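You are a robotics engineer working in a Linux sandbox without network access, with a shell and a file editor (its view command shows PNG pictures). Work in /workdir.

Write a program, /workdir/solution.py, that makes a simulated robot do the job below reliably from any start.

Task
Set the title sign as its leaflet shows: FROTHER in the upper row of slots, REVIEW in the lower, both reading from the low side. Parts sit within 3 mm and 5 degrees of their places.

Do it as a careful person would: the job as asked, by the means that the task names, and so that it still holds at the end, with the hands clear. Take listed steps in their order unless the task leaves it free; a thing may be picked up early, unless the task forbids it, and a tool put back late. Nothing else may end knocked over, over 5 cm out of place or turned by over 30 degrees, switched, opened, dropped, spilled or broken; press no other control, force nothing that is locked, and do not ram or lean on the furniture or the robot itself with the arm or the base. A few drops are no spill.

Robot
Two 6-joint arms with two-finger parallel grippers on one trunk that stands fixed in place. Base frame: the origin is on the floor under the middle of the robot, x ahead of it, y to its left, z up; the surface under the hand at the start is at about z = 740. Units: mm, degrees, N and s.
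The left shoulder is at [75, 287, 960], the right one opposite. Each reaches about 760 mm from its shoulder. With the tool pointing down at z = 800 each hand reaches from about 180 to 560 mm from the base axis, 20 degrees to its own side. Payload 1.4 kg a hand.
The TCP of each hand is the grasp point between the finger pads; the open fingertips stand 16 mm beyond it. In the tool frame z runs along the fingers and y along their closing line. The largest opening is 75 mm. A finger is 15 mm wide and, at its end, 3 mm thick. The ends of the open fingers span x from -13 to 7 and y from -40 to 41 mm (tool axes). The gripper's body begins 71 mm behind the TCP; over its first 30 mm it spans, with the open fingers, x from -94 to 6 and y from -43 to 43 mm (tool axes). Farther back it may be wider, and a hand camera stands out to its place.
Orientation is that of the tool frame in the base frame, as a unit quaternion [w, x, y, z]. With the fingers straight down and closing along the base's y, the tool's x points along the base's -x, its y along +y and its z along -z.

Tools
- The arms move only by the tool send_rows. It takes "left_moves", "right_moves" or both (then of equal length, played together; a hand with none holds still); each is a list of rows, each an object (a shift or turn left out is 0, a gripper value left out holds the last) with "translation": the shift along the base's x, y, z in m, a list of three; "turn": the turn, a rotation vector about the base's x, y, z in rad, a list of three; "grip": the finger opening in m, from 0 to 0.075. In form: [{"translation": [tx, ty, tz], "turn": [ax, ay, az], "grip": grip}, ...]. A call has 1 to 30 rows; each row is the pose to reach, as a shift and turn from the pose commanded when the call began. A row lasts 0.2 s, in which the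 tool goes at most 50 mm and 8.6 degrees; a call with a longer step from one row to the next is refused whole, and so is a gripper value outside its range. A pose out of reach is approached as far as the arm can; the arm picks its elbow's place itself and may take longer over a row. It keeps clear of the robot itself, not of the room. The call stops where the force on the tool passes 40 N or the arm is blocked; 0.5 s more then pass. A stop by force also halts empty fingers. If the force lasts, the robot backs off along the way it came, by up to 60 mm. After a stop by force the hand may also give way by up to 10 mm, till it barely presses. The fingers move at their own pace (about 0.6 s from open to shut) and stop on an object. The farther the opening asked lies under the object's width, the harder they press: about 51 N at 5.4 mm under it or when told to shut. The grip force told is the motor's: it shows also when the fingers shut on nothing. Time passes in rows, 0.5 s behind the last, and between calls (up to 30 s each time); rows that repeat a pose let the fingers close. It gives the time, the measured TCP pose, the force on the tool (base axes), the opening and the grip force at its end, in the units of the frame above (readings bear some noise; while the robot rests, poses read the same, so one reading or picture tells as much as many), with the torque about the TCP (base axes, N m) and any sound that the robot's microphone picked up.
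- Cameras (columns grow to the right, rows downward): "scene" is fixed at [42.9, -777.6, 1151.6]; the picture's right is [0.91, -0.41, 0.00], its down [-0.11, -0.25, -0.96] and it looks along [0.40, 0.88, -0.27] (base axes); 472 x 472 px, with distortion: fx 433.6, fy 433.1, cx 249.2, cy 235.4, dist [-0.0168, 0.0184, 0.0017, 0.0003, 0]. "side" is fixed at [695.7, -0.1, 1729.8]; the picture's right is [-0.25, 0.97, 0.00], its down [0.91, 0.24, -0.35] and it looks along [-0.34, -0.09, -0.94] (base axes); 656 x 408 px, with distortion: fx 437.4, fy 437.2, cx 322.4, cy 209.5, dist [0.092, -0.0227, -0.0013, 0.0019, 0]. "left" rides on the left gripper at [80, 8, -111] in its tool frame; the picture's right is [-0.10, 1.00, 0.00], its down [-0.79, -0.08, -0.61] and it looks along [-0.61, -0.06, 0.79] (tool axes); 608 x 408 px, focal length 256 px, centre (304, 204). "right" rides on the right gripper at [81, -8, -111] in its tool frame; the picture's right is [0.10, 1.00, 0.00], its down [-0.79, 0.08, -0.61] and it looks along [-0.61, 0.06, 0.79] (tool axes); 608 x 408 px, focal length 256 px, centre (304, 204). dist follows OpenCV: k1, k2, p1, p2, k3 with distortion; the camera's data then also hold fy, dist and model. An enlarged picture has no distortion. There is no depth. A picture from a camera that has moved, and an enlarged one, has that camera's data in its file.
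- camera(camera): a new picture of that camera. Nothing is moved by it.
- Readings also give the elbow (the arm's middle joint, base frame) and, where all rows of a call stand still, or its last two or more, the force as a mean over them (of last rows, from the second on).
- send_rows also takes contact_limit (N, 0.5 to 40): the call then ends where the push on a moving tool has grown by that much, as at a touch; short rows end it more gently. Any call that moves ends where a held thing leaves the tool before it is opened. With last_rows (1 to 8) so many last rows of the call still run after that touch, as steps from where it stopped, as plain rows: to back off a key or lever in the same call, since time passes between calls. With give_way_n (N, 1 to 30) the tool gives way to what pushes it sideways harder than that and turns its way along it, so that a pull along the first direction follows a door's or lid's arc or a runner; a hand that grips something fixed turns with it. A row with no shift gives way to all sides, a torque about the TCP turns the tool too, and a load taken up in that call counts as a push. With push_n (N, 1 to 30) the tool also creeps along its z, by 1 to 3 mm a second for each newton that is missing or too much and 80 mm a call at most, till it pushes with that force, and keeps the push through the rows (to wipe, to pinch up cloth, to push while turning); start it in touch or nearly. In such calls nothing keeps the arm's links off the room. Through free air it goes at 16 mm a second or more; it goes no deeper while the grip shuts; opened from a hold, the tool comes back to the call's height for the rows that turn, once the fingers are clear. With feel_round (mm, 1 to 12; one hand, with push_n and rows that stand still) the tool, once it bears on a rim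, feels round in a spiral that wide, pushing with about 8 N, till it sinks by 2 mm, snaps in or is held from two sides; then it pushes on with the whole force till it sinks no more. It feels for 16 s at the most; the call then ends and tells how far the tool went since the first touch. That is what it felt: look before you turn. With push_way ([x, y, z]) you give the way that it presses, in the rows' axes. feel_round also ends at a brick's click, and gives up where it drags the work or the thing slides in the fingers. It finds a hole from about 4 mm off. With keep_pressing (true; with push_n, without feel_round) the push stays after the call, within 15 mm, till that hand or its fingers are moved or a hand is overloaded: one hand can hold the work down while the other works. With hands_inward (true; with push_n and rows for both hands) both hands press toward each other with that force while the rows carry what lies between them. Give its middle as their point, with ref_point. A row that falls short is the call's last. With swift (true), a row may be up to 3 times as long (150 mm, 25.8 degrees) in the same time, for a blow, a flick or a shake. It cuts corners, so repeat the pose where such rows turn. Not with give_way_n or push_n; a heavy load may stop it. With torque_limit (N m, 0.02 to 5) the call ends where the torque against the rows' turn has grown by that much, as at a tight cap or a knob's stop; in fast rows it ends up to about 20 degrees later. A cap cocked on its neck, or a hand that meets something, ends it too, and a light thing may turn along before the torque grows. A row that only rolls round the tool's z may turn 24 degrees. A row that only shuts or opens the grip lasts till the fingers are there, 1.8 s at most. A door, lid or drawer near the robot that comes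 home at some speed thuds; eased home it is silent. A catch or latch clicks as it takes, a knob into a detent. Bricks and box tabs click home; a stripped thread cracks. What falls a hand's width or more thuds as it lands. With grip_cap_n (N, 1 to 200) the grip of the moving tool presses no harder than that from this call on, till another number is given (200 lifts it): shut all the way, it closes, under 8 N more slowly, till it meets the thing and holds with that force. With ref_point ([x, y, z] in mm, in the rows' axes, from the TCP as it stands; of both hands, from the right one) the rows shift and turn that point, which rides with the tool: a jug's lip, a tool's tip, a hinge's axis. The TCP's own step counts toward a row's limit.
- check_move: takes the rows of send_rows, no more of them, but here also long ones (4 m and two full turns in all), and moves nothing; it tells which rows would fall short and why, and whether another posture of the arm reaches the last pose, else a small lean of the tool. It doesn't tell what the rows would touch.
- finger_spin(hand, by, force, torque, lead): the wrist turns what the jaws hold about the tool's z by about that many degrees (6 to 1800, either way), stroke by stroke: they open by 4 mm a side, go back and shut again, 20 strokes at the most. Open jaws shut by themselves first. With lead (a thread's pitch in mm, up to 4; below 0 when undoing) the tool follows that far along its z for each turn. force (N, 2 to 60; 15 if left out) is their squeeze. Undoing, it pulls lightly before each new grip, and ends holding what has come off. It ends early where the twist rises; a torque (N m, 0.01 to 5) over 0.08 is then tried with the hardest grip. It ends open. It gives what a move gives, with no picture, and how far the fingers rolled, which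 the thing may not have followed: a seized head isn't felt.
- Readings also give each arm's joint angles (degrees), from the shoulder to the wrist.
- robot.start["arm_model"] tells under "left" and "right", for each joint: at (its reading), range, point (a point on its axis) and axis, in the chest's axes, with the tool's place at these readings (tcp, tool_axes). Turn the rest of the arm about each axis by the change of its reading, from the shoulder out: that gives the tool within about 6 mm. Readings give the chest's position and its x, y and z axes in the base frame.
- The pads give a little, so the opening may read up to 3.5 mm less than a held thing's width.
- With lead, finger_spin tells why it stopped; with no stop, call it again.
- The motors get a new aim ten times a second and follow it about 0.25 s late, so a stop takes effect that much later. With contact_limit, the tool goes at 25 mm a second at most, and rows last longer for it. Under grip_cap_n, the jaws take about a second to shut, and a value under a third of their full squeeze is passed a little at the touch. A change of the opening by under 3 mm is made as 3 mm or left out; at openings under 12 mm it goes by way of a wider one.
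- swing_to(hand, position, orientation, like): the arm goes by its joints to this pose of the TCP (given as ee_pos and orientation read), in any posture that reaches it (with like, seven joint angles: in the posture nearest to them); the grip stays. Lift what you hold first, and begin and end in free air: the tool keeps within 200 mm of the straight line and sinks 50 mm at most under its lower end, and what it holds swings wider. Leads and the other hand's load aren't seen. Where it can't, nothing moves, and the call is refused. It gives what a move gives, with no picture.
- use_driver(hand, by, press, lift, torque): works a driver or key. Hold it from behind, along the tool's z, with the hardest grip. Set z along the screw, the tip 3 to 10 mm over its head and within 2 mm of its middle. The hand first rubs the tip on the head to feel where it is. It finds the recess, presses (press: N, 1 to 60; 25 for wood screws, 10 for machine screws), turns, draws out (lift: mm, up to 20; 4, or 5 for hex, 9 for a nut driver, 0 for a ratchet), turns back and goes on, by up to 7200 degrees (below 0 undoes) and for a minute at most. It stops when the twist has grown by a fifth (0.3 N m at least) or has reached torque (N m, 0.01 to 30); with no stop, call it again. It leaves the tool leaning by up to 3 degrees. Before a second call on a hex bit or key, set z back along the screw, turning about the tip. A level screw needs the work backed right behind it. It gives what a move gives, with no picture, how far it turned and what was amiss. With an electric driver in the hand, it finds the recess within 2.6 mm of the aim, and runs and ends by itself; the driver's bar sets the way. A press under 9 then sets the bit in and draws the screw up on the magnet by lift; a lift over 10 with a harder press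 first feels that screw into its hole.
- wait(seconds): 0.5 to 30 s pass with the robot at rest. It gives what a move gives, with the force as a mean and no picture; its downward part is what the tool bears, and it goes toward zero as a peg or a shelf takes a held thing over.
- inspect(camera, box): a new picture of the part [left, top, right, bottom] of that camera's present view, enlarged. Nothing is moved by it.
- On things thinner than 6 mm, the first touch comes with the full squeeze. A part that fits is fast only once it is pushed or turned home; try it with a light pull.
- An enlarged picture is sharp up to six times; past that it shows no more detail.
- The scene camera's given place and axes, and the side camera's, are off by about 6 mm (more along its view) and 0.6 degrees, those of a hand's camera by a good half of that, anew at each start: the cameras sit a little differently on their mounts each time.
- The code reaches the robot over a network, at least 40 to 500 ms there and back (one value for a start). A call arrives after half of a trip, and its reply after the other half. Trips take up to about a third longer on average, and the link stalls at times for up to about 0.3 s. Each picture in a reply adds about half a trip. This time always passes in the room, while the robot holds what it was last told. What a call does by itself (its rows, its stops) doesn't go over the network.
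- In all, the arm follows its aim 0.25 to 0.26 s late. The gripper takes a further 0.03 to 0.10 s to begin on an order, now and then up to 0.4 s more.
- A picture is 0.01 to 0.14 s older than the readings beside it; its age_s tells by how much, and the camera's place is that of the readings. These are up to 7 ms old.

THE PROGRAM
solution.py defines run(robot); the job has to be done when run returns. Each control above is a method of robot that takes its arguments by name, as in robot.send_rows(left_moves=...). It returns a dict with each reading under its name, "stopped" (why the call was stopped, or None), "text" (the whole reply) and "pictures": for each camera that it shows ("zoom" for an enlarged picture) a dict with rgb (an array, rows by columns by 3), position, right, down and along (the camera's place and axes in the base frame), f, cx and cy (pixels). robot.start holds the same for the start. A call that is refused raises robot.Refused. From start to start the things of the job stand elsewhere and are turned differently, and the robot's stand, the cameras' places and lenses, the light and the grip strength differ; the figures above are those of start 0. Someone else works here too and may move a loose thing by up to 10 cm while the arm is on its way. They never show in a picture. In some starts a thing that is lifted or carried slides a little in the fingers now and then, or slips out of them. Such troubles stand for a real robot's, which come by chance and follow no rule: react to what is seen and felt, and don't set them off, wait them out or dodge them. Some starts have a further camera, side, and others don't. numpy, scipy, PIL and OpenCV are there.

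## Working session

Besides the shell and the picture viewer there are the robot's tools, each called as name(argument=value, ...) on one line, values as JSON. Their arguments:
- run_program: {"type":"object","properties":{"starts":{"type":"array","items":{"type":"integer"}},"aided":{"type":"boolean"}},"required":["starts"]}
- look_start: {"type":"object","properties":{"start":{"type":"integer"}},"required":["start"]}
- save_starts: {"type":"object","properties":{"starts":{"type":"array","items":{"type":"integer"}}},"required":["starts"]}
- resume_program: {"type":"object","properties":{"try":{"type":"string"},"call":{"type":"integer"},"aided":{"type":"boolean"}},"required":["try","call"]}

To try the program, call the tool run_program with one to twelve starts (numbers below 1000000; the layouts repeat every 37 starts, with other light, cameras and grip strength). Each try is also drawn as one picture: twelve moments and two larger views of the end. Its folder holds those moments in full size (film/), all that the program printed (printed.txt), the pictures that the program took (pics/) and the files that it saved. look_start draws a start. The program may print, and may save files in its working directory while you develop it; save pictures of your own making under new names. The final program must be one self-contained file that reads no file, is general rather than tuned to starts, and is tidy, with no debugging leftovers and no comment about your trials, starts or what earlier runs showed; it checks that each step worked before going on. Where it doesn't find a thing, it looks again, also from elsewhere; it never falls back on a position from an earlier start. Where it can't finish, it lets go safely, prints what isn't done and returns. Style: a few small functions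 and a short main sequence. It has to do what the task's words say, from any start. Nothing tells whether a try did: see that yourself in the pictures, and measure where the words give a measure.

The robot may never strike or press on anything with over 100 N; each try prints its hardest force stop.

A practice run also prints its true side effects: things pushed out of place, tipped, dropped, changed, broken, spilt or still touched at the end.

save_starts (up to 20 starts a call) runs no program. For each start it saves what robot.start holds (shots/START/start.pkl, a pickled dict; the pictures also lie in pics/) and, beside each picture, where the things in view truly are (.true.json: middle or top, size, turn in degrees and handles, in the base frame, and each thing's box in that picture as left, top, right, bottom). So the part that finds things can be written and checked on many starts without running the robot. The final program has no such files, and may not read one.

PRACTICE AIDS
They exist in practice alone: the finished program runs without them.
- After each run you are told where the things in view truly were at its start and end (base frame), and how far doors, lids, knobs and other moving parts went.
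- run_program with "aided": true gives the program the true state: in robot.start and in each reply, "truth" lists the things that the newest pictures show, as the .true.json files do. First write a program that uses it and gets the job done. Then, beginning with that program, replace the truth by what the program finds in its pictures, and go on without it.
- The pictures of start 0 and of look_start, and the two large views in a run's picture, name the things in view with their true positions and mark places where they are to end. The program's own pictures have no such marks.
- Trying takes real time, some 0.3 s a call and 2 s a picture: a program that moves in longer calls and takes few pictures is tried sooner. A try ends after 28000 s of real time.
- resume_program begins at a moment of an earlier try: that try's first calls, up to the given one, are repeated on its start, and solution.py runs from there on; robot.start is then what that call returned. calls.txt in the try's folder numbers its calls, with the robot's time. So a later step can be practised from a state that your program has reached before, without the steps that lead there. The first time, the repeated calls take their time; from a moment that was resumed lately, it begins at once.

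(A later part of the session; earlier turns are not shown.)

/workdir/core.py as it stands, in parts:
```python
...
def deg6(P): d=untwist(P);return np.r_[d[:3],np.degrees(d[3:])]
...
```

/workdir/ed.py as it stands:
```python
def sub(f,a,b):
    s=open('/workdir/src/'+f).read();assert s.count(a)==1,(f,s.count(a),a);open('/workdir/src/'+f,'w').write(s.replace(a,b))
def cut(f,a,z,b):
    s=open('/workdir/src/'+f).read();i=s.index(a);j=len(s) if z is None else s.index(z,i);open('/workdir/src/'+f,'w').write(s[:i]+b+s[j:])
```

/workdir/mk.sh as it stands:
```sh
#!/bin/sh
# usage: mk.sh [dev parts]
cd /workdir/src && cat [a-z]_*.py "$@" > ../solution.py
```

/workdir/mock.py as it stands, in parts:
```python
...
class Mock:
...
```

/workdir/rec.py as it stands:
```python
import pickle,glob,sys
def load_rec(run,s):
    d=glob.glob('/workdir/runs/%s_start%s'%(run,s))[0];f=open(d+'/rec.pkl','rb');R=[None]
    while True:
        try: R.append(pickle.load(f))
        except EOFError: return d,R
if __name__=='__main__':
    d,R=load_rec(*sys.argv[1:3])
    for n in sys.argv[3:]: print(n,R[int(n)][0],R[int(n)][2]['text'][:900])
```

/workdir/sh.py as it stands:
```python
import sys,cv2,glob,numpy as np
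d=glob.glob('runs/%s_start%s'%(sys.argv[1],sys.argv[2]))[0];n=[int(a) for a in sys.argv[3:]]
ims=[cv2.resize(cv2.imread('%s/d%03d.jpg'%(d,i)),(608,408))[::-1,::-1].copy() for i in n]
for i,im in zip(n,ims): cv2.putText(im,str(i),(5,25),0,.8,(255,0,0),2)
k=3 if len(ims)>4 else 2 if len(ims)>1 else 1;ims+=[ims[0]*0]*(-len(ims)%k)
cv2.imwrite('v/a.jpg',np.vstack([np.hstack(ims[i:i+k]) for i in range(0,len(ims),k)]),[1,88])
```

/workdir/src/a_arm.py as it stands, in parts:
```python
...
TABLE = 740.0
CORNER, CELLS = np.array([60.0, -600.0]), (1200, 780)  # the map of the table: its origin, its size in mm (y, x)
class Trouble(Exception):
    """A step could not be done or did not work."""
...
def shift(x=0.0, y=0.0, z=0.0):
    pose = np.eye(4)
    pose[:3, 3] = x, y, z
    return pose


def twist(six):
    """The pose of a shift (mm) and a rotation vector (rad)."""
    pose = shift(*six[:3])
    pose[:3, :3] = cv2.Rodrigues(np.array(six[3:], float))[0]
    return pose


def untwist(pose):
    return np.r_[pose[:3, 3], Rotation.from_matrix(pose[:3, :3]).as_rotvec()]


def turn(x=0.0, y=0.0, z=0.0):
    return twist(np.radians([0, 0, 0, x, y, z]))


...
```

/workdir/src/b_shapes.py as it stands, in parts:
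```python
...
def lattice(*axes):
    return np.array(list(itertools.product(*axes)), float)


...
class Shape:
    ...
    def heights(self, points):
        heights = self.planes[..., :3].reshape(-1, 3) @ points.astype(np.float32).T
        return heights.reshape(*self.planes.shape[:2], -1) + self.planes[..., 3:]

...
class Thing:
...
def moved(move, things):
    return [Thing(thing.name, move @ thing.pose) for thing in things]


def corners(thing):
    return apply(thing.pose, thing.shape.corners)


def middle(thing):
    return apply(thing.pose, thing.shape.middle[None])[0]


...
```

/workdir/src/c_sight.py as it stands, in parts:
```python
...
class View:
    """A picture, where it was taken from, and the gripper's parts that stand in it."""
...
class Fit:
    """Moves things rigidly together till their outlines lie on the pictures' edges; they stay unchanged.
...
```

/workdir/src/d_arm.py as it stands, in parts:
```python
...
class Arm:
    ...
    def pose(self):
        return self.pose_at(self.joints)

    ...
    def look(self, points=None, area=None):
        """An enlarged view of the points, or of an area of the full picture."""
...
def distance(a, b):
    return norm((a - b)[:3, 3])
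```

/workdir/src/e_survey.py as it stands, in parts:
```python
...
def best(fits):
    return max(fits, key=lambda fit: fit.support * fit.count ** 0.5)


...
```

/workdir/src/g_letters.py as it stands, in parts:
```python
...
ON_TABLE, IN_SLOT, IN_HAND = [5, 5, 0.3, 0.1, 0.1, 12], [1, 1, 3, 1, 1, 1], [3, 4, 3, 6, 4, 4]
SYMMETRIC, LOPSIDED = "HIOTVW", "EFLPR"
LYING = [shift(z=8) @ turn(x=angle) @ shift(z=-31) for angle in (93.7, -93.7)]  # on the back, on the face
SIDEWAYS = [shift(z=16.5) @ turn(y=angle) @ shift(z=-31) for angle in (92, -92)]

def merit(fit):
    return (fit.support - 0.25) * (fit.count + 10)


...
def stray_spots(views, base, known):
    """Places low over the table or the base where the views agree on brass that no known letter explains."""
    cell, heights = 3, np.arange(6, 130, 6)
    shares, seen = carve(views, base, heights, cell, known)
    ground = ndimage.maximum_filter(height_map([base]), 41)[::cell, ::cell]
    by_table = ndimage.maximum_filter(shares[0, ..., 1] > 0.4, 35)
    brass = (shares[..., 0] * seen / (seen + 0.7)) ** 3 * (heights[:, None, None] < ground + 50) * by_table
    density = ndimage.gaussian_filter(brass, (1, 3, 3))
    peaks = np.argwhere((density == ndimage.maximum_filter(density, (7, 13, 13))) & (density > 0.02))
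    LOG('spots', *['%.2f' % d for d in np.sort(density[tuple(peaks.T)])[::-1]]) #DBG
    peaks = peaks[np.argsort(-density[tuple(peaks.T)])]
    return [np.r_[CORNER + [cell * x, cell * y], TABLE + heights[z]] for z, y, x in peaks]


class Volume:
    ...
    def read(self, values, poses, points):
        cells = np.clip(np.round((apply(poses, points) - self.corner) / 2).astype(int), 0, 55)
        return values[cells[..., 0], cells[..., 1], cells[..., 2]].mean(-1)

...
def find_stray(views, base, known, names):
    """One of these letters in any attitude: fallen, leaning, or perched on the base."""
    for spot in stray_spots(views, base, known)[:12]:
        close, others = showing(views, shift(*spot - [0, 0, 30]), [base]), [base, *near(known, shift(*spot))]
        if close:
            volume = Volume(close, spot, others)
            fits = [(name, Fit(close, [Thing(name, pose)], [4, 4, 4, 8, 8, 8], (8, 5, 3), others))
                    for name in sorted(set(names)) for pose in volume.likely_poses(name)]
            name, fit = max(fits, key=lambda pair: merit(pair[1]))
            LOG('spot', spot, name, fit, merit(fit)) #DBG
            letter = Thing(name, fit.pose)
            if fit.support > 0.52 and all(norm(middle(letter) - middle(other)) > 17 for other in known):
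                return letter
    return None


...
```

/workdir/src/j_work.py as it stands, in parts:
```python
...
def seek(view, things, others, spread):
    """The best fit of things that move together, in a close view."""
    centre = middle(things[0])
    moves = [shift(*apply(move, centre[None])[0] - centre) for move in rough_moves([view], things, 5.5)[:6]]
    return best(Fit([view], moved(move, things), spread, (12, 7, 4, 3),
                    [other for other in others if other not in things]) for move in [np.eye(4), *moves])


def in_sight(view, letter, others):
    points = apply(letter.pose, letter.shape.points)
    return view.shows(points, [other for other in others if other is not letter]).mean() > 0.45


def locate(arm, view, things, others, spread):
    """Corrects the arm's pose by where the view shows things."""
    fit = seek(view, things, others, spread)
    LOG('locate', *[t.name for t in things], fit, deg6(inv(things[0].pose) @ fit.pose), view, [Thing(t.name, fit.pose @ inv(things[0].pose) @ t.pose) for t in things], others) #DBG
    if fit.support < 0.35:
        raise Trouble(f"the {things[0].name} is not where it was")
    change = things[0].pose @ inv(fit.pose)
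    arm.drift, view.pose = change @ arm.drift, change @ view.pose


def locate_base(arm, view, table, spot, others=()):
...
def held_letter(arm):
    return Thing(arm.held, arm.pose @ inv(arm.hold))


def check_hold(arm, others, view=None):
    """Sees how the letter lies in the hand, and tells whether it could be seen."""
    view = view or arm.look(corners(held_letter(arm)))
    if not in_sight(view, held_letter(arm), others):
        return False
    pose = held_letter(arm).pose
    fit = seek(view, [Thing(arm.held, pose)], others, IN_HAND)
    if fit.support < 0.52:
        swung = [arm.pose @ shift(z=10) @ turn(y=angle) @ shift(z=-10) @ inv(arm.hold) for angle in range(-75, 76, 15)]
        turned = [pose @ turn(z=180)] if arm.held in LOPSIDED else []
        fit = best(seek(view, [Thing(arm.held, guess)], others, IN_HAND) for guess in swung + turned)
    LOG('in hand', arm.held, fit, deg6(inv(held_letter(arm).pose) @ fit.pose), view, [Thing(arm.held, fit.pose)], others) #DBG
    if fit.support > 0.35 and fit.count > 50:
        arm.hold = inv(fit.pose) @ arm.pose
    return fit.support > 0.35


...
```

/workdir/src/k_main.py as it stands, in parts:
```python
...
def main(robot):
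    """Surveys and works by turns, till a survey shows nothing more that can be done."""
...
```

```bash
cd /workdir && cat > t76.py <<'E'
from core import *
import pickle,time
def load(f):
    d=pickle.load(open(f,'rb'));v=View(dict(rgb=cv2.imdecode(d['png'],1),f=d['f'],cx=d['c'][0]+.5,cy=d['c'][1]+.5),d['pose']);v.hand=d['hand']
    return v,[Thing(*t) for t in d['things']],[Thing(*t) for t in d['others']],d['spread'],d['tool']
def wide(v,things,others,spread,ways):
    return best(Fit([v],moved(shift(*w),things),spread,(12,7,4,3),others) for w in ways)
if __name__=='__main__':
  for f in ['looks/028_11_0069.pkl','looks/028_11_0378.pkl','looks/027_20_0280.pkl','looks/027_20_0496.pkl']:
    v,things,others,spread,tool=load(f);t=time.time()
    a=seek(v,things,others,spread);print(f,'seek %.2f'%a.support,a.count,deg6(inv(things[0].pose)@a.pose),'%.1fs'%(time.time()-t))
    for name,ways in (('3x8',lattice(*[(-8,0,8)]*3)),('3x10',lattice(*[(-10,0,10)]*3)),('4x8',lattice(*[(-12,-4,4,12)]*3)),('5x8',lattice(*[(-16,-8,0,8,16)]*3))):
        t=time.time();a=wide(v,things,others,spread,ways);print('   ',name,'%.2f'%a.support,a.count,deg6(inv(things[0].pose)@a.pose),'at tool',(a.pose@inv(things[0].pose)@tool-tool)[:3,3],'%.1fs'%(time.time()-t))
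E
OMP_NUM_THREADS=1 python3 t76.py
```

```text
looks/028_11_0069.pkl seek 0.40 119 [ -5.43 -11.68  14.46   0.82   0.41   0.03] 0.2s
    3x8 0.67 148 [-2.7   1.3   2.64  0.18  0.31 -0.15] at tool [1.04 1.86 3.17] 0.4s
    3x10 0.66 150 [-2.69  1.23  2.68  0.16  0.3  -0.15] at tool [1.02 1.86 3.17] 0.3s
    4x8 0.65 152 [-2.7   1.3   2.64  0.18  0.3  -0.15] at tool [1.04 1.86 3.16] 0.9s
    5x8 0.67 148 [-2.7   1.3   2.64  0.18  0.31 -0.15] at tool [1.04 1.86 3.17] 1.9s
looks/028_11_0378.pkl seek 0.50 150 [ 0.43 -6.22 12.   -0.19  0.6   0.11] 0.1s
    3x8 0.50 150 [ 0.63 -6.21 11.81 -0.22  0.63  0.1 ] at tool [10.16  4.79  6.14] 0.3s
    3x10 0.50 149 [ 0.59 -6.22 11.83 -0.22  0.68  0.17] at tool [10.14  4.76  6.15] 0.3s
    4x8 0.50 150 [ 0.46 -6.22 11.97 -0.19  0.59  0.11] at tool [10.42  4.79  6.04] 0.6s
    5x8 0.50 150 [ 0.63 -6.21 11.81 -0.22  0.63  0.1 ] at tool [10.16  4.79  6.14] 1.2s
looks/027_20_0280.pkl seek 0.27 654 [-1.14 -3.57 -0.96 -1.92 -1.09  0.09] 0.6s
    3x8 0.58 768 [ -1.39 -10.35   3.59   0.45   0.16  -0.16] at tool [11.46 -2.97  3.37] 2.5s
    3x10 0.58 766 [ -1.42 -10.37   3.55   0.46   0.12  -0.15] at tool [11.44 -3.08  3.42] 2.5s
    4x8 0.58 767 [ -1.47 -10.38   3.53   0.44   0.17  -0.16] at tool [11.45 -3.03  3.29] 5.5s
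    5x8 0.58 768 [ -1.55 -10.42   3.48   0.44   0.15  -0.15] at tool [11.44 -3.16  3.28] 7.3s
looks/027_20_0496.pkl seek 0.16 545 [-0.79 -7.56  8.92 -1.67 -0.17  0.92] 0.6s
    3x8 0.19 530 [-8.8  -3.93  9.09 -1.06  0.07 -1.65] at tool [  3.9  -10.81   9.82] 2.0s
    3x10 0.18 547 [-10.04  -5.78   8.71  -3.07  -0.24   0.  ] at tool [ -1.01 -10.41  11.53] 2.0s
    4x8 0.28 357 [ -5.89 -19.93  13.62  -1.25  -0.4   -0.4 ] at tool [17.34 -9.81 15.44] 4.7s
    5x8 0.35 315 [ -4.33 -19.29  16.48  -0.     0.17  -0.35] at tool [19.05 -7.53 16.14] 9.6s
```

```bash
cd /workdir && cat > t77.py <<'E'
from t76 import *
rng=np.random.default_rng(int(sys.argv[1]));res=[]
for f in sorted(glob.glob('looks/*.pkl'))[int(sys.argv[1])::2]:
    v,things,others,spread,tool=load(f)
    g=best([seek(v,things,others,spread),wide(v,things,others,spread,lattice(*[(-10,0,10)]*3))])
    if g.support<0.45: continue
    pose0=things[0].pose@inv(g.pose)@v.pose;tool0=pose0@inv(v.pose)@tool;ct=inv(v.pose)@tool
    for kind in ('pert','pert','gone'):
        if kind=='pert': e=np.r_[rng.normal(0,5.5,3),np.radians(rng.normal(0,.7,3))];v.pose=tool0@twist(e)@inv(ct);th=things
        else:
            if things[0].name=='base' and rng.random()<.6: continue
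            a=rng.uniform(0,7);r=rng.uniform(25,100);v.pose=pose0;th=moved(shift(r*np.cos(a),r*np.sin(a)),things)
        t=v.pose@ct;a=seek(v,th,others,spread);b=best([a,wide(v,th,others,spread,lattice(*[(-10,0,10)]*3))]) if a.support<0.55 else a
        row=[kind,things[0].name=='base',f]
        for x in (a,b):
            ch=th[0].pose@inv(x.pose);true=th[0].pose@inv(things[0].pose)@tool0
            row+=[x.support,distance(ch@t,t),distance(ch@t,true)]
        res.append(row)
pickle.dump(res,open('t77_%s.pkl'%sys.argv[1],'wb'))
E
export OMP_NUM_THREADS=1; (timeout 560 python3 t77.py 0 & timeout 560 python3 t77.py 1 & wait); python3 - <<'E'
import pickle,numpy as np
R=sum((pickle.load(open('/workdir/t77_%d.pkl'%i,'rb')) for i in (0,1)),[])
for kind in('pert','gone'):
  for base in (False,True):
    A=np.array([r[3:] for r in R if r[0]==kind and r[1]==base]);print(kind,'base' if base else 'letter',len(A))
    for name,c,thr in (('old',0,lambda d:.35),('new',3,lambda d:.35),('new+thr',3,lambda d:np.interp(d,[6,14],[.35,.5]))):
        ok=A[:,c]>thr(A[:,c+1]);good=A[:,c+2]<3.5
        print('   ',name,'good',(ok&good).sum(),'WRONG',(ok&~good).sum(),'rejected',(~ok).sum(),A[ok&~good][:,c:c+3].round(2).tolist()[:6])
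E
```

```text
pert letter 68
    old good 68 WRONG 0 rejected 0 []
    new good 68 WRONG 0 rejected 0 []
    new+thr good 68 WRONG 0 rejected 0 []
pert base 110
    old good 93 WRONG 2 rejected 15 [[0.62, 10.06, 4.89], [0.44, 11.61, 3.98]]
    new good 101 WRONG 1 rejected 8 [[0.62, 10.06, 4.89]]
    new+thr good 100 WRONG 1 rejected 9 [[0.62, 10.06, 4.89]]
gone letter 34
    old good 2 WRONG 2 rejected 30 [[0.37, 29.48, 107.89], [0.4, 28.02, 9.62]]
    new good 2 WRONG 2 rejected 30 [[0.37, 29.48, 107.89], [0.4, 28.02, 9.62]]
    new+thr good 2 WRONG 0 rejected 32 []
gone base 27
    old good 0 WRONG 2 rejected 25 [[0.42, 20.07, 88.81], [0.44, 24.08, 3.76]]
    new good 0 WRONG 3 rejected 24 [[0.42, 20.07, 88.81], [0.48, 18.46, 87.29], [0.44, 24.08, 3.76]]
    new+thr good 0 WRONG 0 rejected 27 []
```

```bash
cd /workdir && python3 - <<'E'
from ed import *
sub('j_work.py','''    """Corrects the arm's pose by where the view shows things."""
    fit = seek(view, things, others, spread)
''','''    """Corrects the arm's pose by where the view shows things. The larger the correction, the better it has to fit."""
    fit, rest = seek(view, things, others, spread), [other for other in others if other not in things]
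    if fit.support < 0.55:
        fit = best([fit] + [Fit([view], moved(shift(*way), things), spread, (12, 7, 4, 3), rest)
                            for way in lattice(*[(-10, 0, 10)] * 3)])
''')
sub('j_work.py','''    if fit.support < 0.35:
        raise Trouble(f"the {things[0].name} is not where it was")
    change = things[0].pose @ inv(fit.pose)
''','''    change = things[0].pose @ inv(fit.pose)
    if fit.support < np.interp(distance(change @ arm.pose, arm.pose), [6, 14], [0.35, 0.5]):
        raise Trouble(f"the {things[0].name} is not where it was")
''')
E
for f in runs/02[5-8]_*/log.txt; do grep " spot " $f | awk -v f=${f:5:12} '{for(i=1;i<=NF;i++) if($i ~ /^s0\./ && substr($i,2)+0>0.5) print f,$0}'; done | cut -c1-100
```

```text
025_start12/ 351 spot [630.  33. 752.] H s0.60 n1644 585.1
025_start12/ 351 spot [531. -30. 866.] T s0.63 n1766 668.8
025_start12/ 441 spot [600.  36. 764.] E s0.61 n1571 563.6
025_start12/ 441 spot [636.  24. 746.] H s0.56 n1164 361.0
025_start12/ 516 spot [630.  33. 746.] H s0.67 n1956 816.8
025_start12/ 594 spot [630.  33. 746.] H s0.66 n2088 865.7
025_start12/ 658 spot [630.  33. 746.] H s0.65 n2127 844.1
025_start12/ 658 spot [507. -30. 866.] T s0.66 n1752 715.3
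025_start12/ 751 spot [630.  33. 746.] H s0.62 n2140 801.7
025_start12/ 751 spot [507. -42. 866.] T s0.66 n1758 716.4
025_start12/ 839 spot [630.  33. 746.] H s0.69 n2079 918.0
025_start12/ 903 spot [630.  36. 746.] H s0.69 n2023 898.2
025_start14/ 462 spot [573. -33. 794.] V s0.64 n2200 855.1
025_start14/ 525 spot [573. -33. 794.] V s0.63 n2198 844.5
025_start14/ 588 spot [573. -33. 794.] V s0.63 n2210 844.5
025_start14/ 651 spot [573. -33. 794.] V s0.63 n2224 854.0
025_start14/ 732 spot [ 507. -117.  758.] V s0.65 n2486 995.6
025_start2/l 264 spot [ 522. -267.  752.] R s0.62 n2744 1023.2
025_start2/l 264 spot [ 549. -171.  866.] O s0.60 n2065 718.4
025_start2/l 264 spot [ 465. -267.  746.] F s0.65 n2760 1105.7
025_start2/l 264 spot [ 552. -159.  866.] T s0.66 n1624 675.6
025_start2/l 333 spot [ 522. -267.  752.] R s0.54 n2700 796.8
025_start2/l 333 spot [ 444. -192.  770.] O s0.53 n2595 721.7
025_start2/l 333 spot [ 465. -267.  746.] F s0.55 n2490 757.4
025_start2/l 333 spot [ 444. -177.  758.] T s0.62 n2123 784.3
025_start2/l 414 spot [ 522. -267.  752.] R s0.63 n2693 1024.3
025_start2/l 414 spot [429.  63. 746.] T s0.55 n1737 532.0
025_start2/l 531 spot [ 459. -105.  746.] R s0.69 n2191 963.9
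025_start2/l 531 spot [411.  39. 746.] F s0.76 n1695 875.9
025_start2/l 603 spot [ 459. -105.  746.] R s0.69 n2179 957.3
025_start2/l 788 spot [402. -12. 746.] R s0.73 n1852 887.2
025_start7/l 122 spot [390. 126. 758.] O s0.69 n1818 810.9
025_start7/l 179 spot [333. 102. 758.] O s0.68 n1746 748.3
026_start12/ 482 spot [489. -39. 794.] V s0.53 n1003 279.8
026_start12/ 482 spot [ 702. -264.  788.] W s0.53 n930 263.7
026_start12/ 526 spot [486. -75. 794.] E s0.55 n1791 538.1
026_start12/ 570 spot [486. -75. 794.] E s0.54 n2055 601.4
026_start12/ 620 spot [ 480. -117.  794.] R s0.59 n947 329.6
026_start12/ 620 spot [510.  57. 794.] E s0.56 n1120 349.4
026_start12/ 620 spot [498. -21. 794.] V s0.55 n1059 322.4
026_start12/ 620 spot [516. 102. 794.] W s0.54 n1206 351.9
026_start12/ 664 spot [489. -69. 794.] E s0.57 n1877 602.5
026_start12/ 708 spot [486. -78. 794.] E s0.52 n2309 615.2
026_start12/ 758 spot [489. -69. 794.] E s0.52 n1018 274.4
026_start12/ 758 spot [ 480. -117.  794.] R s0.58 n997 332.5
026_start12/ 758 spot [495. -24. 794.] V s0.53 n1023 288.2
026_start12/ 802 spot [489. -69. 794.] E s0.55 n1851 556.5
026_start12/ 958 spot [573. -36. 788.] V s0.54 n1776 525.2
026_start12/ 1002 spot [573. -36. 788.] V s0.51 n2141 564.6
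026_start12/ 1070 spot [474. -66. 794.] E s0.54 n1069 314.7
026_start12/ 1070 spot [ 465. -123.  800.] R s0.61 n945 343.3
026_start12/ 1070 spot [492.  48. 794.] E s0.54 n1158 341.1
026_start12/ 1070 spot [483. -15. 794.] V s0.59 n1105 380.7
026_start12/ 1070 spot [498. 105. 800.] W s0.54 n1178 339.2
026_start12/ 1114 spot [474. -66. 794.] E s0.56 n1894 586.8
026_start12/ 1158 spot [492.  54. 794.] E s0.55 n2395 713.4
026_start12/ 1158 spot [ 465. -111.  794.] R s0.59 n2201 755.7
026_start12/ 1158 spot [474. -69. 794.] E s0.55 n2185 660.0
026_start12/ 1158 spot [480. -21. 794.] V s0.57 n2223 706.9
026_start12/ 1158 spot [498.  99. 794.] W s0.56 n2438 759.2
026_start12/ 1158 spot [486.  12. 800.] I s0.62 n1580 584.8
026_start12/ 1270 spot [564. -66. 794.] E s0.52 n1717 468.3
026_start12/ 1314 spot [567. -60. 794.] E s0.60 n1984 693.5
026_start12/ 1381 spot [471. -66. 800.] E s0.55 n1020 306.7
026_start12/ 1381 spot [489.  48. 794.] E s0.56 n1118 354.3
026_start12/ 1381 spot [480. -18. 794.] V s0.53 n1066 304.8
026_start12/ 1381 spot [495. 102. 800.] W s0.57 n1094 350.5
026_start12/ 1381 spot [ 738. -303.  782.] I s0.51 n372 98.6
026_start12/ 1425 spot [474. -66. 794.] E s0.59 n1854 642.2
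026_start12/ 1469 spot [474. -66. 794.] E s0.51 n2086 535.9
026_start12/ 1469 spot [477. -30. 794.] V s0.55 n2335 706.2
026_start12/ 1469 spot [474. -75. 800.] E s0.53 n1988 568.7
026_start12/ 1576 spot [474. -66. 794.] E s0.59 n1858 629.6
026_start12/ 1620 spot [477. -30. 794.] V s0.55 n2370 705.5
026_start12/ 1620 spot [489.  57. 794.] E s0.56 n2284 711.8
026_start12/ 1620 spot [474. -75. 800.] E s0.61 n1990 724.5
026_start12/ 1620 spot [495. 102. 794.] W s0.58 n2306 774.8
026_start12/ 1620 spot [486.  12. 800.] I s0.61 n1537 556.3
026_start15/ 165 spot [462.  93. 746.] F s0.70 n2067 943.1
026_start15/ 622 spot [ 612. -204.  746.] I s0.56 n1317 413.5
026_start15/ 737 spot [ 615. -204.  746.] I s0.60 n3101 1078.6
026_start15/ 1058 spot [837. -99. 788.] W s0.53 n1351 387.0
026_start17/ 555 spot [ 546. -213.  788.] R s0.57 n1341 432.1
026_start17/ 693 spot [549. -90. 776.] I s0.51 n699 183.4
026_start17/ 737 spot [549. -90. 776.] I s0.52 n1094 298.6
026_start17/ 737 spot [ 546. -213.  788.] R s0.53 n1354 384.1
026_start17/ 875 spot [546. -27. 782.] W s0.52 n907 250.4
026_start17/ 919 spot [ 543. -213.  788.] R s0.53 n1373 380.4
026_start17/ 1366 spot [537. -27. 788.] E s0.55 n1151 348.8
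026_start17/ 1366 spot [ 534. -126.  782.] V s0.55 n1079 332.0
026_start17/ 1366 spot [540.   9. 788.] W s0.60 n1314 464.7
026_start17/ 1366 spot [ 756. -297.  782.] R s0.53 n908 258.8
026_start17/ 1410 spot [ 531. -198.  788.] R s0.58 n1430 473.2
026_start17/ 1410 spot [ 534. -126.  782.] V s0.56 n1776 554.2
026_start17/ 1410 spot [537. -27. 788.] E s0.57 n1472 469.2
026_start17/ 1410 spot [ 531. -171.  800.] E s0.53 n1446 400.6
026_start17/ 1410 spot [540.   9. 782.] W s0.60 n1483 517.4
026_start17/ 1454 spot [ 531. -198.  788.] R s0.54 n1691 496.5
026_start17/ 1454 spot [ 534. -123.  782.] V s0.52 n2328 633.3
026_start17/ 1454 spot [ 531. -171.  800.] E s0.51 n1769 455.6
026_start17/ 1703 spot [627. -30. 794.] E s0.58 n1396 463.4
026_start17/ 1703 spot [627.  12. 788.] W s0.59 n1576 533.8
026_start17/ 1952 spot [549. -69. 776.] I s0.51 n1524 397.2
026_start17/ 2200 spot [ 624. -189.  788.] R s0.57 n1273 413.5
026_start17/ 2200 spot [ 762. -243.  782.] W s0.51 n4394 1150.4
026_start2/l 390 spot [ 510. -222.  806.] E s0.54 n939 275.9
026_start2/l 547 spot [ 534. -246.  794.] R s0.58 n1084 360.9
026_start2/l 591 spot [ 534. -246.  794.] R s0.58 n1790 598.3
026_start2/l 591 spot [ 534. -201.  794.] E s0.54 n1507 434.5
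026_start2/l 591 spot [531. -78. 794.] E s0.55 n1106 336.0
026_start2/l 591 spot [528. -30. 794.] W s0.59 n1052 361.7
026_start2/l 635 spot [ 534. -243.  788.] R s0.55 n2075 620.5
026_start2/l 635 spot [531. -72. 788.] E s0.52 n1878 502.1
026_start2/l 685 spot [ 531. -114.  782.] I s0.54 n627 183.9
026_start2/l 685 spot [531. -48. 788.] W s0.56 n910 287.8
026_start2/l 729 spot [ 534. -171.  788.] V s0.51 n1399 368.7
026_start2/l 729 spot [531. -78. 794.] E s0.56 n1065 328.7
026_start2/l 729 spot [ 534. -201.  794.] E s0.55 n1474 438.9
026_start2/l 729 spot [ 531. -156.  794.] V s0.54 n1326 383.8
026_start2/l 773 spot [ 534. -243.  788.] R s0.56 n2082 650.2
026_start2/l 773 spot [ 534. -204.  794.] E s0.52 n2037 543.7
026_start2/l 823 spot [ 531. -114.  782.] I s0.56 n654 203.4
026_start2/l 823 spot [531. -51. 788.] W s0.57 n902 290.7
026_start2/l 823 spot [ 537. -204.  794.] E s0.56 n822 257.2
026_start2/l 867 spot [ 534. -201.  794.] E s0.56 n1479 463.3
026_start2/l 867 spot [531. -78. 794.] E s0.55 n1072 324.0
026_start2/l 867 spot [528. -30. 794.] W s0.59 n1013 348.8
026_start2/l 867 spot [ 531. -156.  794.] V s0.54 n1317 385.7
026_start2/l 867 spot [ 531. -123.  800.] I s0.62 n882 331.2
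026_start2/l 935 spot [ 612. -249.  788.] R s0.58 n726 245.0
026_start2/l 979 spot [ 612. -246.  788.] R s0.59 n1182 410.3
026_start2/l 1023 spot [ 612. -246.  788.] R s0.57 n1444 461.6
026_start2/l 1135 spot [492. -72. 794.] E s0.53 n1211 340.3
026_start2/l 1135 spot [489. -21. 794.] W s0.57 n1187 386.6
026_start2/l 1179 spot [ 498. -234.  788.] R s0.57 n2179 704.1
026_start2/l 1179 spot [ 498. -165.  782.] V s0.51 n2132 559.8
026_start2/l 1403 spot [495. -57. 794.] E s0.51 n818 214.9
026_start2/l 1403 spot [ 498. -198.  800.] E s0.51 n986 255.1
026_start2/l 1447 spot [ 498. -195.  794.] E s0.57 n1650 535.7
026_start2/l 1447 spot [495. -57. 794.] E s0.53 n1187 337.6
026_start2/l 1447 spot [ 498. -138.  788.] V s0.54 n1432 415.9
026_start2/l 1447 spot [495. -18. 794.] W s0.57 n1193 387.3
026_start2/l 1491 spot [ 501. -228.  788.] R s0.60 n2155 755.2
026_start2/l 1491 spot [ 498. -147.  788.] V s0.51 n2126 564.6
026_start2/l 1491 spot [ 498. -105.  782.] I s0.54 n1633 480.6
026_start2/l 1491 spot [495. -36. 788.] W s0.57 n2425 775.7
026_start2/l 1491 spot [ 498. -198.  794.] E s0.56 n2145 675.4
026_start2/l 1491 spot [498. -69. 800.] E s0.63 n1720 663.8
026_start2/l 1491 spot [ 498. -153.  800.] V s0.52 n1925 513.7
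026_start2/l 1558 spot [ 609. -240.  788.] R s0.57 n709 227.4
026_start2/l 1602 spot [ 609. -237.  788.] R s0.60 n1218 424.7
026_start2/l 1646 spot [ 609. -234.  788.] R s0.59 n1492 518.2
026_start2/l 1716 spot [492. -54. 794.] E s0.52 n913 249.9
026_start2/l 1716 spot [489. -12. 794.] W s0.57 n989 318.9
026_start2/l 1760 spot [ 495. -105.  776.] I s0.56 n1195 373.3
026_start2/l 1760 spot [ 495. -192.  794.] E s0.58 n1720 569.6
026_start2/l 1760 spot [492. -36. 788.] W s0.55 n1206 367.5
026_start2/l 1760 spot [495. -60. 800.] E s0.64 n1002 391.0
026_start2/l 1760 spot [ 495. -153.  800.] V s0.57 n1363 436.1
026_start2/l 1827 spot [ 609. -234.  788.] R s0.57 n698 229.7
026_start2/l 1871 spot [ 609. -228.  788.] R s0.62 n1180 437.0
026_start2/l 1915 spot [ 609. -225.  788.] R s0.57 n1457 473.7
026_start2/l 2028 spot [ 495. -150.  788.] V s0.52 n1427 385.3
026_start2/l 2028 spot [ 495. -183.  794.] E s0.51 n1747 453.4
026_start2/l 2028 spot [492. -51. 794.] E s0.57 n1131 364.9
026_start2/l 2028 spot [ 495. -183.  794.] E s0.51 n1767 457.9
026_start2/l 2028 spot [489.  -6. 794.] W s0.58 n1076 361.5
026_start2/l 2028 spot [ 495. -183.  794.] E s0.51 n1767 457.9
026_start2/l 2072 spot [ 498. -216.  788.] R s0.56 n2175 687.5
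026_start2/l 2072 spot [492. -51. 794.] E s0.55 n1966 602.2
026_start2/l 2072 spot [ 495. -147.  788.] V s0.53 n1977 551.2
026_start2/l 2072 spot [489. -12. 794.] W s0.60 n2259 800.7
026_start2/l 2072 spot [ 498. -189.  800.] E s0.60 n1945 693.1
026_start2/l 2072 spot [495. -99. 800.] I s0.61 n1323 478.2
026_start2/l 2183 spot [ 606. -228.  788.] R s0.60 n1237 441.5
026_start2/l 2227 spot [ 606. -225.  788.] R s0.58 n1515 505.8
026_start2/l 2295 spot [489. -48. 794.] E s0.61 n861 315.1
026_start2/l 2295 spot [ 492. -144.  782.] V s0.53 n912 257.0
026_start2/l 2295 spot [486.  -3. 794.] W s0.62 n1005 376.8
026_start2/l 2295 spot [492. -96. 800.] I s0.63 n672 260.5
026_start2/l 2339 spot [ 492. -147.  788.] V s0.54 n1485 439.2
026_start2/l 2339 spot [489. -48. 794.] E s0.61 n1091 400.7
026_start2/l 2339 spot [486.  -3. 794.] W s0.61 n1134 406.5
026_start2/l 2339 spot [492. -96. 800.] I s0.63 n975 371.0
026_start2/l 2383 spot [489. -48. 794.] E s0.58 n1965 652.0
026_start2/l 2383 spot [ 492. -144.  782.] V s0.55 n2063 618.5
026_start2/l 2383 spot [486.  -6. 794.] W s0.61 n2298 831.2
026_start2/l 2383 spot [ 492. -189.  800.] E s0.53 n2008 565.7
026_start2/l 2383 spot [492. -96. 800.] I s0.62 n1416 528.9
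027_start15/ 963 spot [ 837. -159.  788.] P s0.52 n1162 314.7
027_start20/ 56 spot [297. 129. 782.] F s0.70 n1620 725.9
028_start11/ 129 spot [738. -78. 776.] V s0.55 n1482 449.8
028_start11/ 376 spot [741. -81. 776.] V s0.52 n1928 523.7
028_start11/ 433 spot [741. -81. 776.] V s0.51 n2062 535.5
028_start11/ 621 spot [741. -81. 776.] V s0.51 n2057 539.3
028_start11/ 621 spot [ 774. -243.  782.] V s0.53 n1322 373.5
028_start11/ 671 spot [ 474. -207.  800.] V s0.72 n73 38.9
028_start11/ 721 spot [ 813. -327.  782.] V s0.58 n799 263.0
028_start11/ 789 spot [738. -78. 776.] V s0.58 n1202 404.4
028_start11/ 860 spot [ 813. -327.  782.] V s0.56 n914 285.0
028_start11/ 929 spot [741. -81. 776.] V s0.60 n1174 417.9
028_start11/ 1001 spot [741. -81. 776.] V s0.51 n1931 502.6
028_start11/ 1001 spot [ 486. -195.  800.] V s0.66 n66 31.3
028_start11/ 1055 spot [741. -81. 776.] V s0.51 n1931 495.3
028_start11/ 1055 spot [ 813. -327.  782.] V s0.51 n1192 307.0
028_start11/ 1099 spot [ 486. -195.  800.] V s0.54 n559 165.4
028_start11/ 1153 spot [ 813. -327.  782.] V s0.55 n1024 312.2
028_start11/ 1221 spot [741. -81. 776.] V s0.57 n1251 409.4
028_start11/ 1289 spot [ 768. -300.  782.] V s0.51 n1077 282.9
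028_start11/ 1289 spot [ 813. -327.  782.] V s0.56 n949 295.7
028_start11/ 1357 spot [741. -81. 776.] V s0.57 n1267 413.6
028_start5/l 56 spot [495.  12. 776.] H s0.69 n1618 716.5
```

```bash
cd /workdir && python3 - <<'E'
from ed import *
sub('g_letters.py','''            if fit.support > 0.52 and all(norm(middle(letter) - middle(other)) > 17 for other in known):
''','''            apart = all(norm(middle(letter) - middle(other)) > 17 for other in known)
            if fit.support > 0.52 and merit(fit) > 200 and apart:
''')
sub('g_letters.py','''    return [np.r_[CORNER + [cell * x, cell * y], TABLE + heights[z]] for z, y, x in peaks]
''','''    spots = [np.r_[CORNER + [cell * x, cell * y], TABLE + heights[z]] for z, y, x in peaks]
    return [spot for spot in spots if spot[0] < FARTHEST]
''')
sub('g_letters.py','''SYMMETRIC, LOPSIDED = "HIOTVW", "EFLPR"
''','''SYMMETRIC, LOPSIDED = "HIOTVW", "EFLPR"
FARTHEST = 735  # beyond this x no hand reaches the table
''')
E
grep -B9 -A1 "TROUBLE" runs/028_start24/log.txt | cut -c1-140; grep -c MISS runs/028_*/log.txt
```

```text
115 in hand O s0.62 n120 [ 0.8  0.8  0.8 -0.1 -0.8  0. ] #18
115 convey [824. 870. 846. 941. 942.]
117 locate base F R s0.54 n323 [-4.  -0.1  1.8  0.2  0.6 -0.3] #19
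117 in hand O s0.53 n132 [ 1.1  0.3  1.   0.6 -3.5 -0.2] #20
117 offset [-3.2  0.4 34.8  0.8 -2.8 -0. ] True
120 locate base F R s0.59 n239 [ 0.9  0.4 -0.6  0.1 -0.1  0.2] #21
120 in hand O s0.51 n111 [ 19.6  -0.2   0.8   0.5 -28.7  -1.7] #22
120 offset [ 19.6  -0.7   4.7  -0.1 -29.1  -1.7] True
120 RES O [np.float64(-6.0), np.float64(12.0)] [0. 0.] [19.6 -0.7  4.7] 
120 TROUBLE the O has shifted in the hand
125 in hand O s0.61 n132 [-17.5  -0.3   7.3  -1.   30.4   1.4] #23
--
395 ===== E 2 left 12 tilt 9.0  start 2.9 [186.6 -81.7 739.5] -> [265. -25. 740.]
397 locate E s0.45 n190 [-4.8 -1.1  0.9  0.1  0.3 -0.4] #91
398 high 0.2
398 at grasp [ 0.3  0.1  0.2 -0.1  0.   0.1]
399 opening 11.2 12
401 in hand E s0.50 n125 [ 36.5  -1.   22.3  -1.6 -45.5   1.2] #92
401 convey [975. 975. 824. 833.]
403 in hand E s0.58 n81 [-35.9   1.7  21.9   0.5  41.7  -0.2] #93
404 down [-21.5   1.8  13.3   0.1   5.9   0. ]
404 TROUBLE the E doesn't get down to the table
407 in hand E s0.72 n140 [ -0.3   0.5 -11.1   1.7   3.5  -0.2] #94
runs/028_start1/log.txt:0
runs/028_start11/log.txt:2
runs/028_start23/log.txt:1
runs/028_start24/log.txt:0
runs/028_start4/log.txt:0
runs/028_start5/log.txt:1
```

```bash
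cd /workdir && python3 sh.py 028 24 91 92 93 94 22 23; python3 - <<'E'
from rec import *
d,R=load_rec('028','24');last=None
for n in range(395,410):
    m,k,r=R[n]
    if m=='inspect':
        print(n,[(t['centre'],t['yaw']) for t in r['truth'] if t['name'][0] in 'e' and t['centre'][0]<400])
E
```

```text
397 [([198.0, -89.0, 771.0], -40.0)]
401 [([193.0, -86.0, 795.0], -4.0)]
403 [([263.0, -43.0, 804.0], 30.0)]
407 [([263.0, -42.0, 946.0], 30.0)]
409 [([278.0, -32.0, 798.0], 30.0)]
```

View /workdir/v/a.jpg

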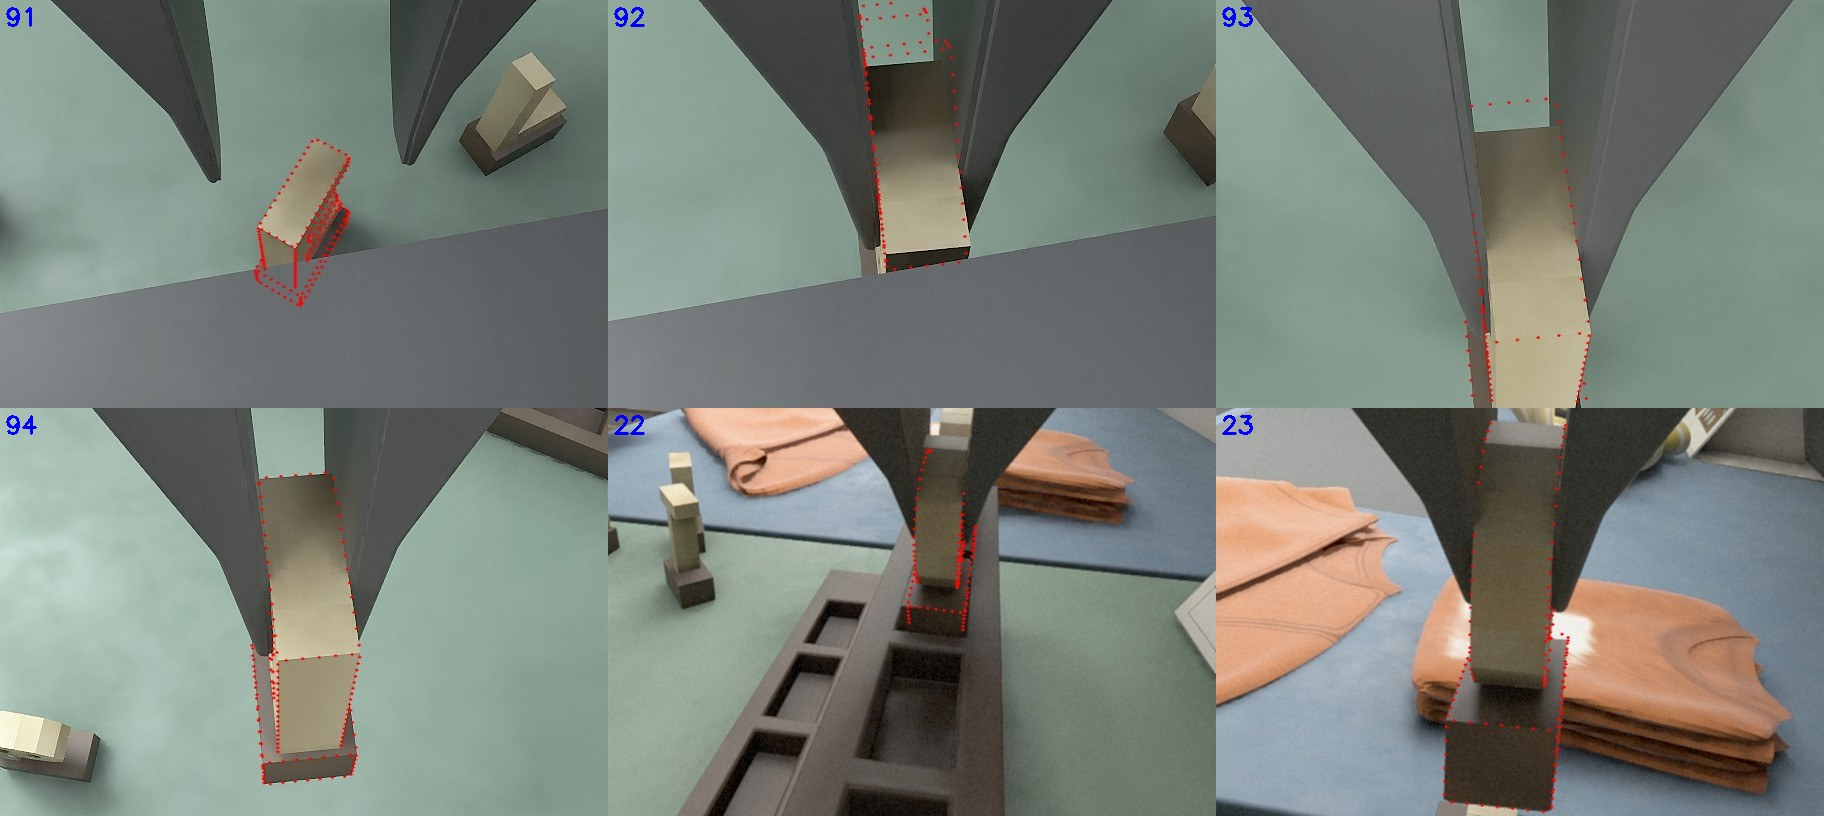

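```bash
cd /workdir && cat > t78.py <<'E'
import glob,re,numpy as np
np.set_printoptions(precision=0,suppress=True,linewidth=200)
tot=[]
for f in sorted(glob.glob('runs/02[4-9]_*/log.txt')+glob.glob('runs/03*/log.txt')):
    L=open(f).read().split('\n');H=[]
    for l in L:
        m=re.match(r'(\d+) in hand (.) s([\d.]+) n(\d+) \[(.*)\] #(\d+)',l)
        if m: H.append((int(m[1]),m[2],float(m[3]),int(m[4]),np.array(m[5].split(),float),int(m[6])))
        elif '=====' in l: H.append(None)
    for i,h in enumerate(H):
        if h: tot.append(h[2])
        if h and (np.abs(h[4][3:]).max()>12 or np.abs(h[4][:3]).max()>9):
            nx=H[i+1] if i+1<len(H) else None
            print(f[5:16],*h[:4],h[4],'#%d'%h[5],'| next',*(nx[2:5] if nx else ()))
print(len(tot),np.percentile(tot,[1,2,5,10,25,50]).round(2).tolist())
E
python3 t78.py | cut -c1-150
```

```text
024_start9/ 216 V 0.48 140 [  1. -12.  -8.  -5.  -1.  -0.] #56 | next
025_start12 217 R 0.62 156 [ -4.   2. -14.   1.   1.  -0.] #59 | next 0.73 151 [-2. -0.  2. -0.  7. -0.]
025_start14 78 R 0.02 8 [-67.   5.  44.   0.  75.   1.] #5 | next
025_start14 370 V 0.43 169 [-1. 18.  0. 24.  2. -4.] #81 | next
025_start14 657 V 0.47 164 [-2. -2. -1. 12.  2. -2.] #104 | next 0.37 152 [-9.  0.  3.  0.  6. -5.]
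025_start14 671 V 0.54 125 [ 2. 22.  2. 13. -1. -2.] #108 | next
025_start14 769 V 0.47 143 [ -2. -11.  -6.  -4.   2.  -1.] #121 | next
025_start2/ 658 R 0.18 168 [ -2.  -1. -13.   1.  -1.   3.] #103 | next
025_start7/ 62 O 0.61 43 [-65.   0.  62.  -1.  78.  -1.] #2 | next
025_start7/ 359 V 0.52 136 [  0.  -5. -11.   4.  -0.   0.] #75 | next
026_start15 566 I 0.47 118 [ 46.  -0.  32.  -0. -58.  -0.] #138 | next 0.51 122 [  5.   0.  -1.   0. -10.   0.]
026_start15 743 I 0.58 117 [-21.  -1.   6.   0.  14.  -0.] #146 | next 0.66 128 [ 4.  0. -3. -0. -3. -0.]
026_start2/ 2391 E 0.65 109 [ 4. 40. 35. 59. -2. -1.] #118 | next
027_start20 92 O 0.52 143 [10. -0. -0.  0. -1. -0.] #15 | next 0.57 62 [-4.  0.  1.  0. -6. -0.]
028_start24 120 O 0.51 111 [ 20.  -0.   1.   0. -29.  -2.] #22 | next 0.61 132 [-18.  -0.   7.  -1.  30.   1.]
028_start24 125 O 0.61 132 [-18.  -0.   7.  -1.  30.   1.] #23 | next 0.63 133 [-1. -0.  0.  0. -1.  0.]
028_start24 401 E 0.5 125 [ 36.  -1.  22.  -2. -46.   1.] #92 | next 0.58 81 [-36.   2.  22.   0.  42.  -0.]
028_start24 403 E 0.58 81 [-36.   2.  22.   0.  42.  -0.] #93 | next 0.72 140 [ -0.   0. -11.   2.   4.  -0.]
028_start24 407 E 0.72 140 [ -0.   0. -11.   2.   4.  -0.] #94 | next 0.73 142 [-0. -0.  0. -0.  0.  0.]
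1153 [0.42, 0.47, 0.53, 0.58, 0.64, 0.68]
```

```bash
cd /workdir && mkdir -p holds && cat > mock2.py <<'E'
from mock import *
rb=Mock(sys.argv[1],sys.argv[2],int(sys.argv[3]));old=core.check_hold;t0=time.time()
def ch(arm,others,view=None):
    view = view or arm.look(corners(held_letter(arm)))
    if in_sight(view, held_letter(arm), others):
        pickle.dump(dict(png=cv2.imencode('.png',view.rgb)[1],pose=view.pose,f=view.focal,c=view.centre,hand=view.hand,tool=arm.pose,
        things=[(arm.held,held_letter(arm).pose)],others=[(t.name,t.pose) for t in others],spread=IN_HAND),open('holds/%s_%s_%04d.pkl'%(*sys.argv[1:3],rb.n),'wb'))
    return old(arm,others,view)
core.check_hold=ch
try: core.main(rb)
except Done as e: print(sys.argv[1:],e,time.time()-t0)
E
export OMP_NUM_THREADS=1; (timeout 560 python3 mock2.py 028 24 410 & timeout 560 python3 mock2.py 028 23 330 & wait); ls holds | wc -l
```

```text
Looking again, as the O has shifted in the hand.
Looking again, as the E doesn't get down to the table.
['028', '24', '410'] end 209.83646178245544
['028', '23', '330'] end 401.04388642311096
88
```

```bash
cd /workdir && cat > t79.py <<'E'
from t76 import *
rng=np.random.default_rng(int(sys.argv[1]));res=[]
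def both(v,name,pose,tool,others):
    a=seek(v,[Thing(name,pose)],others,IN_HAND)
    sw=[tool@shift(z=10)@turn(y=an)@shift(z=-10)@inv(tool)@pose for an in range(-75,76,15) if an]+([pose@turn(z=180)] if name in LOPSIDED else [])
    return a,best(seek(v,[Thing(name,g)],others,IN_HAND) for g in sw)
for f in sorted(glob.glob('holds/*.pkl'))[int(sys.argv[1])::2]:
    if f[-12:] in('_24_0125.pkl','_24_0403.pkl','_24_0407.pkl'): continue
    v,(t,),others,spread,tool=load(f)
    a,b=both(v,t.name,t.pose,tool,others);ang=lambda p,q:np.degrees(norm(untwist(inv(p)@q)[3:]))
    res.append(('none',f,t.name,a.support,a.count,b.support,b.count,ang(t.pose,b.pose)))
    for _ in range(1):
        an=rng.uniform(18,65)*rng.choice([-1,1]);p=tool@shift(z=10)@turn(y=an)@shift(z=-10)@inv(tool)@a.pose
        c,d=both(v,t.name,p,tool,others);res.append(('swung',f,t.name,c.support,c.count,d.support,d.count,ang(a.pose,d.pose),ang(a.pose,c.pose)))
pickle.dump(res,open('t79_%s.pkl'%sys.argv[1],'wb'))
E
export OMP_NUM_THREADS=1; (timeout 560 python3 t79.py 0 & timeout 560 python3 t79.py 1 & wait); python3 - <<'E'
import pickle,numpy as np
R=sum((pickle.load(open('/workdir/t79_%d.pkl'%i,'rb')) for i in (0,1)),[])
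N=[r for r in R if r[0]=='none'];S=[r for r in R if r[0]=='swung']
print('no swing, low first support:')
for r in N:
    if r[3]<.56: print('  ',r[1][6:],r[2],'%.2f/%d swung %.2f/%d ang %.0f'%r[3:])
A=np.array([r[3:] for r in S]);need=A[:,5]>10
print('swung',len(A),'first fit still off',need.sum(),'first support pct',np.percentile(A[need,0],[10,50,75,90,95,100]).round(2),'found',(A[need,4]<10).sum(),'gain pct',np.percentile((A[:,2]-A[:,0])[need&(A[:,4]<10)],[0,5,10,25,50]).round(2))
B=np.array([r[3:] for r in N]);print('no swing: gain of wrong ones',np.sort((B[:,2]-B[:,0])[B[:,4]>10])[-8:].round(2))
E
```

```text
no swing, low first support:
   028_24_0117.pkl O 0.53/132 swung 0.49/130 ang 9
   028_24_0401.pkl E 0.28/94 swung 0.50/125 ang 46
   028_24_0120.pkl O 0.47/115 swung 0.51/111 ang 29
   028_24_0234.pkl E 0.54/88 swung 0.61/97 ang 77
swung 85 first fit still off 84 first support pct [0.26 0.36 0.44 0.52 0.55 0.7 ] found 82 gain pct [-0.01  0.08  0.11  0.2   0.33]
no swing: gain of wrong ones [-0.06 -0.05 -0.05 -0.04 -0.02  0.04  0.07  0.22]
```

```bash
cd /workdir && python3 - <<'E'
from ed import *
sub('j_work.py','''        fit = best(seek(view, [Thing(arm.held, guess)], others, IN_HAND) for guess in swung + turned)
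''','''        other = best(seek(view, [Thing(arm.held, guess)], others, IN_HAND) for guess in swung + turned)
        fit = other if other.support > fit.support + 0.06 else fit
''')
E
./mk.sh dev_common.py; python3 -c "import solution"; rm -rf bak/src8; cp -r src bak/src8; df -h /workdir | tail -1
```

```text
/dev/vda        252G   10G   72G  13% /
```

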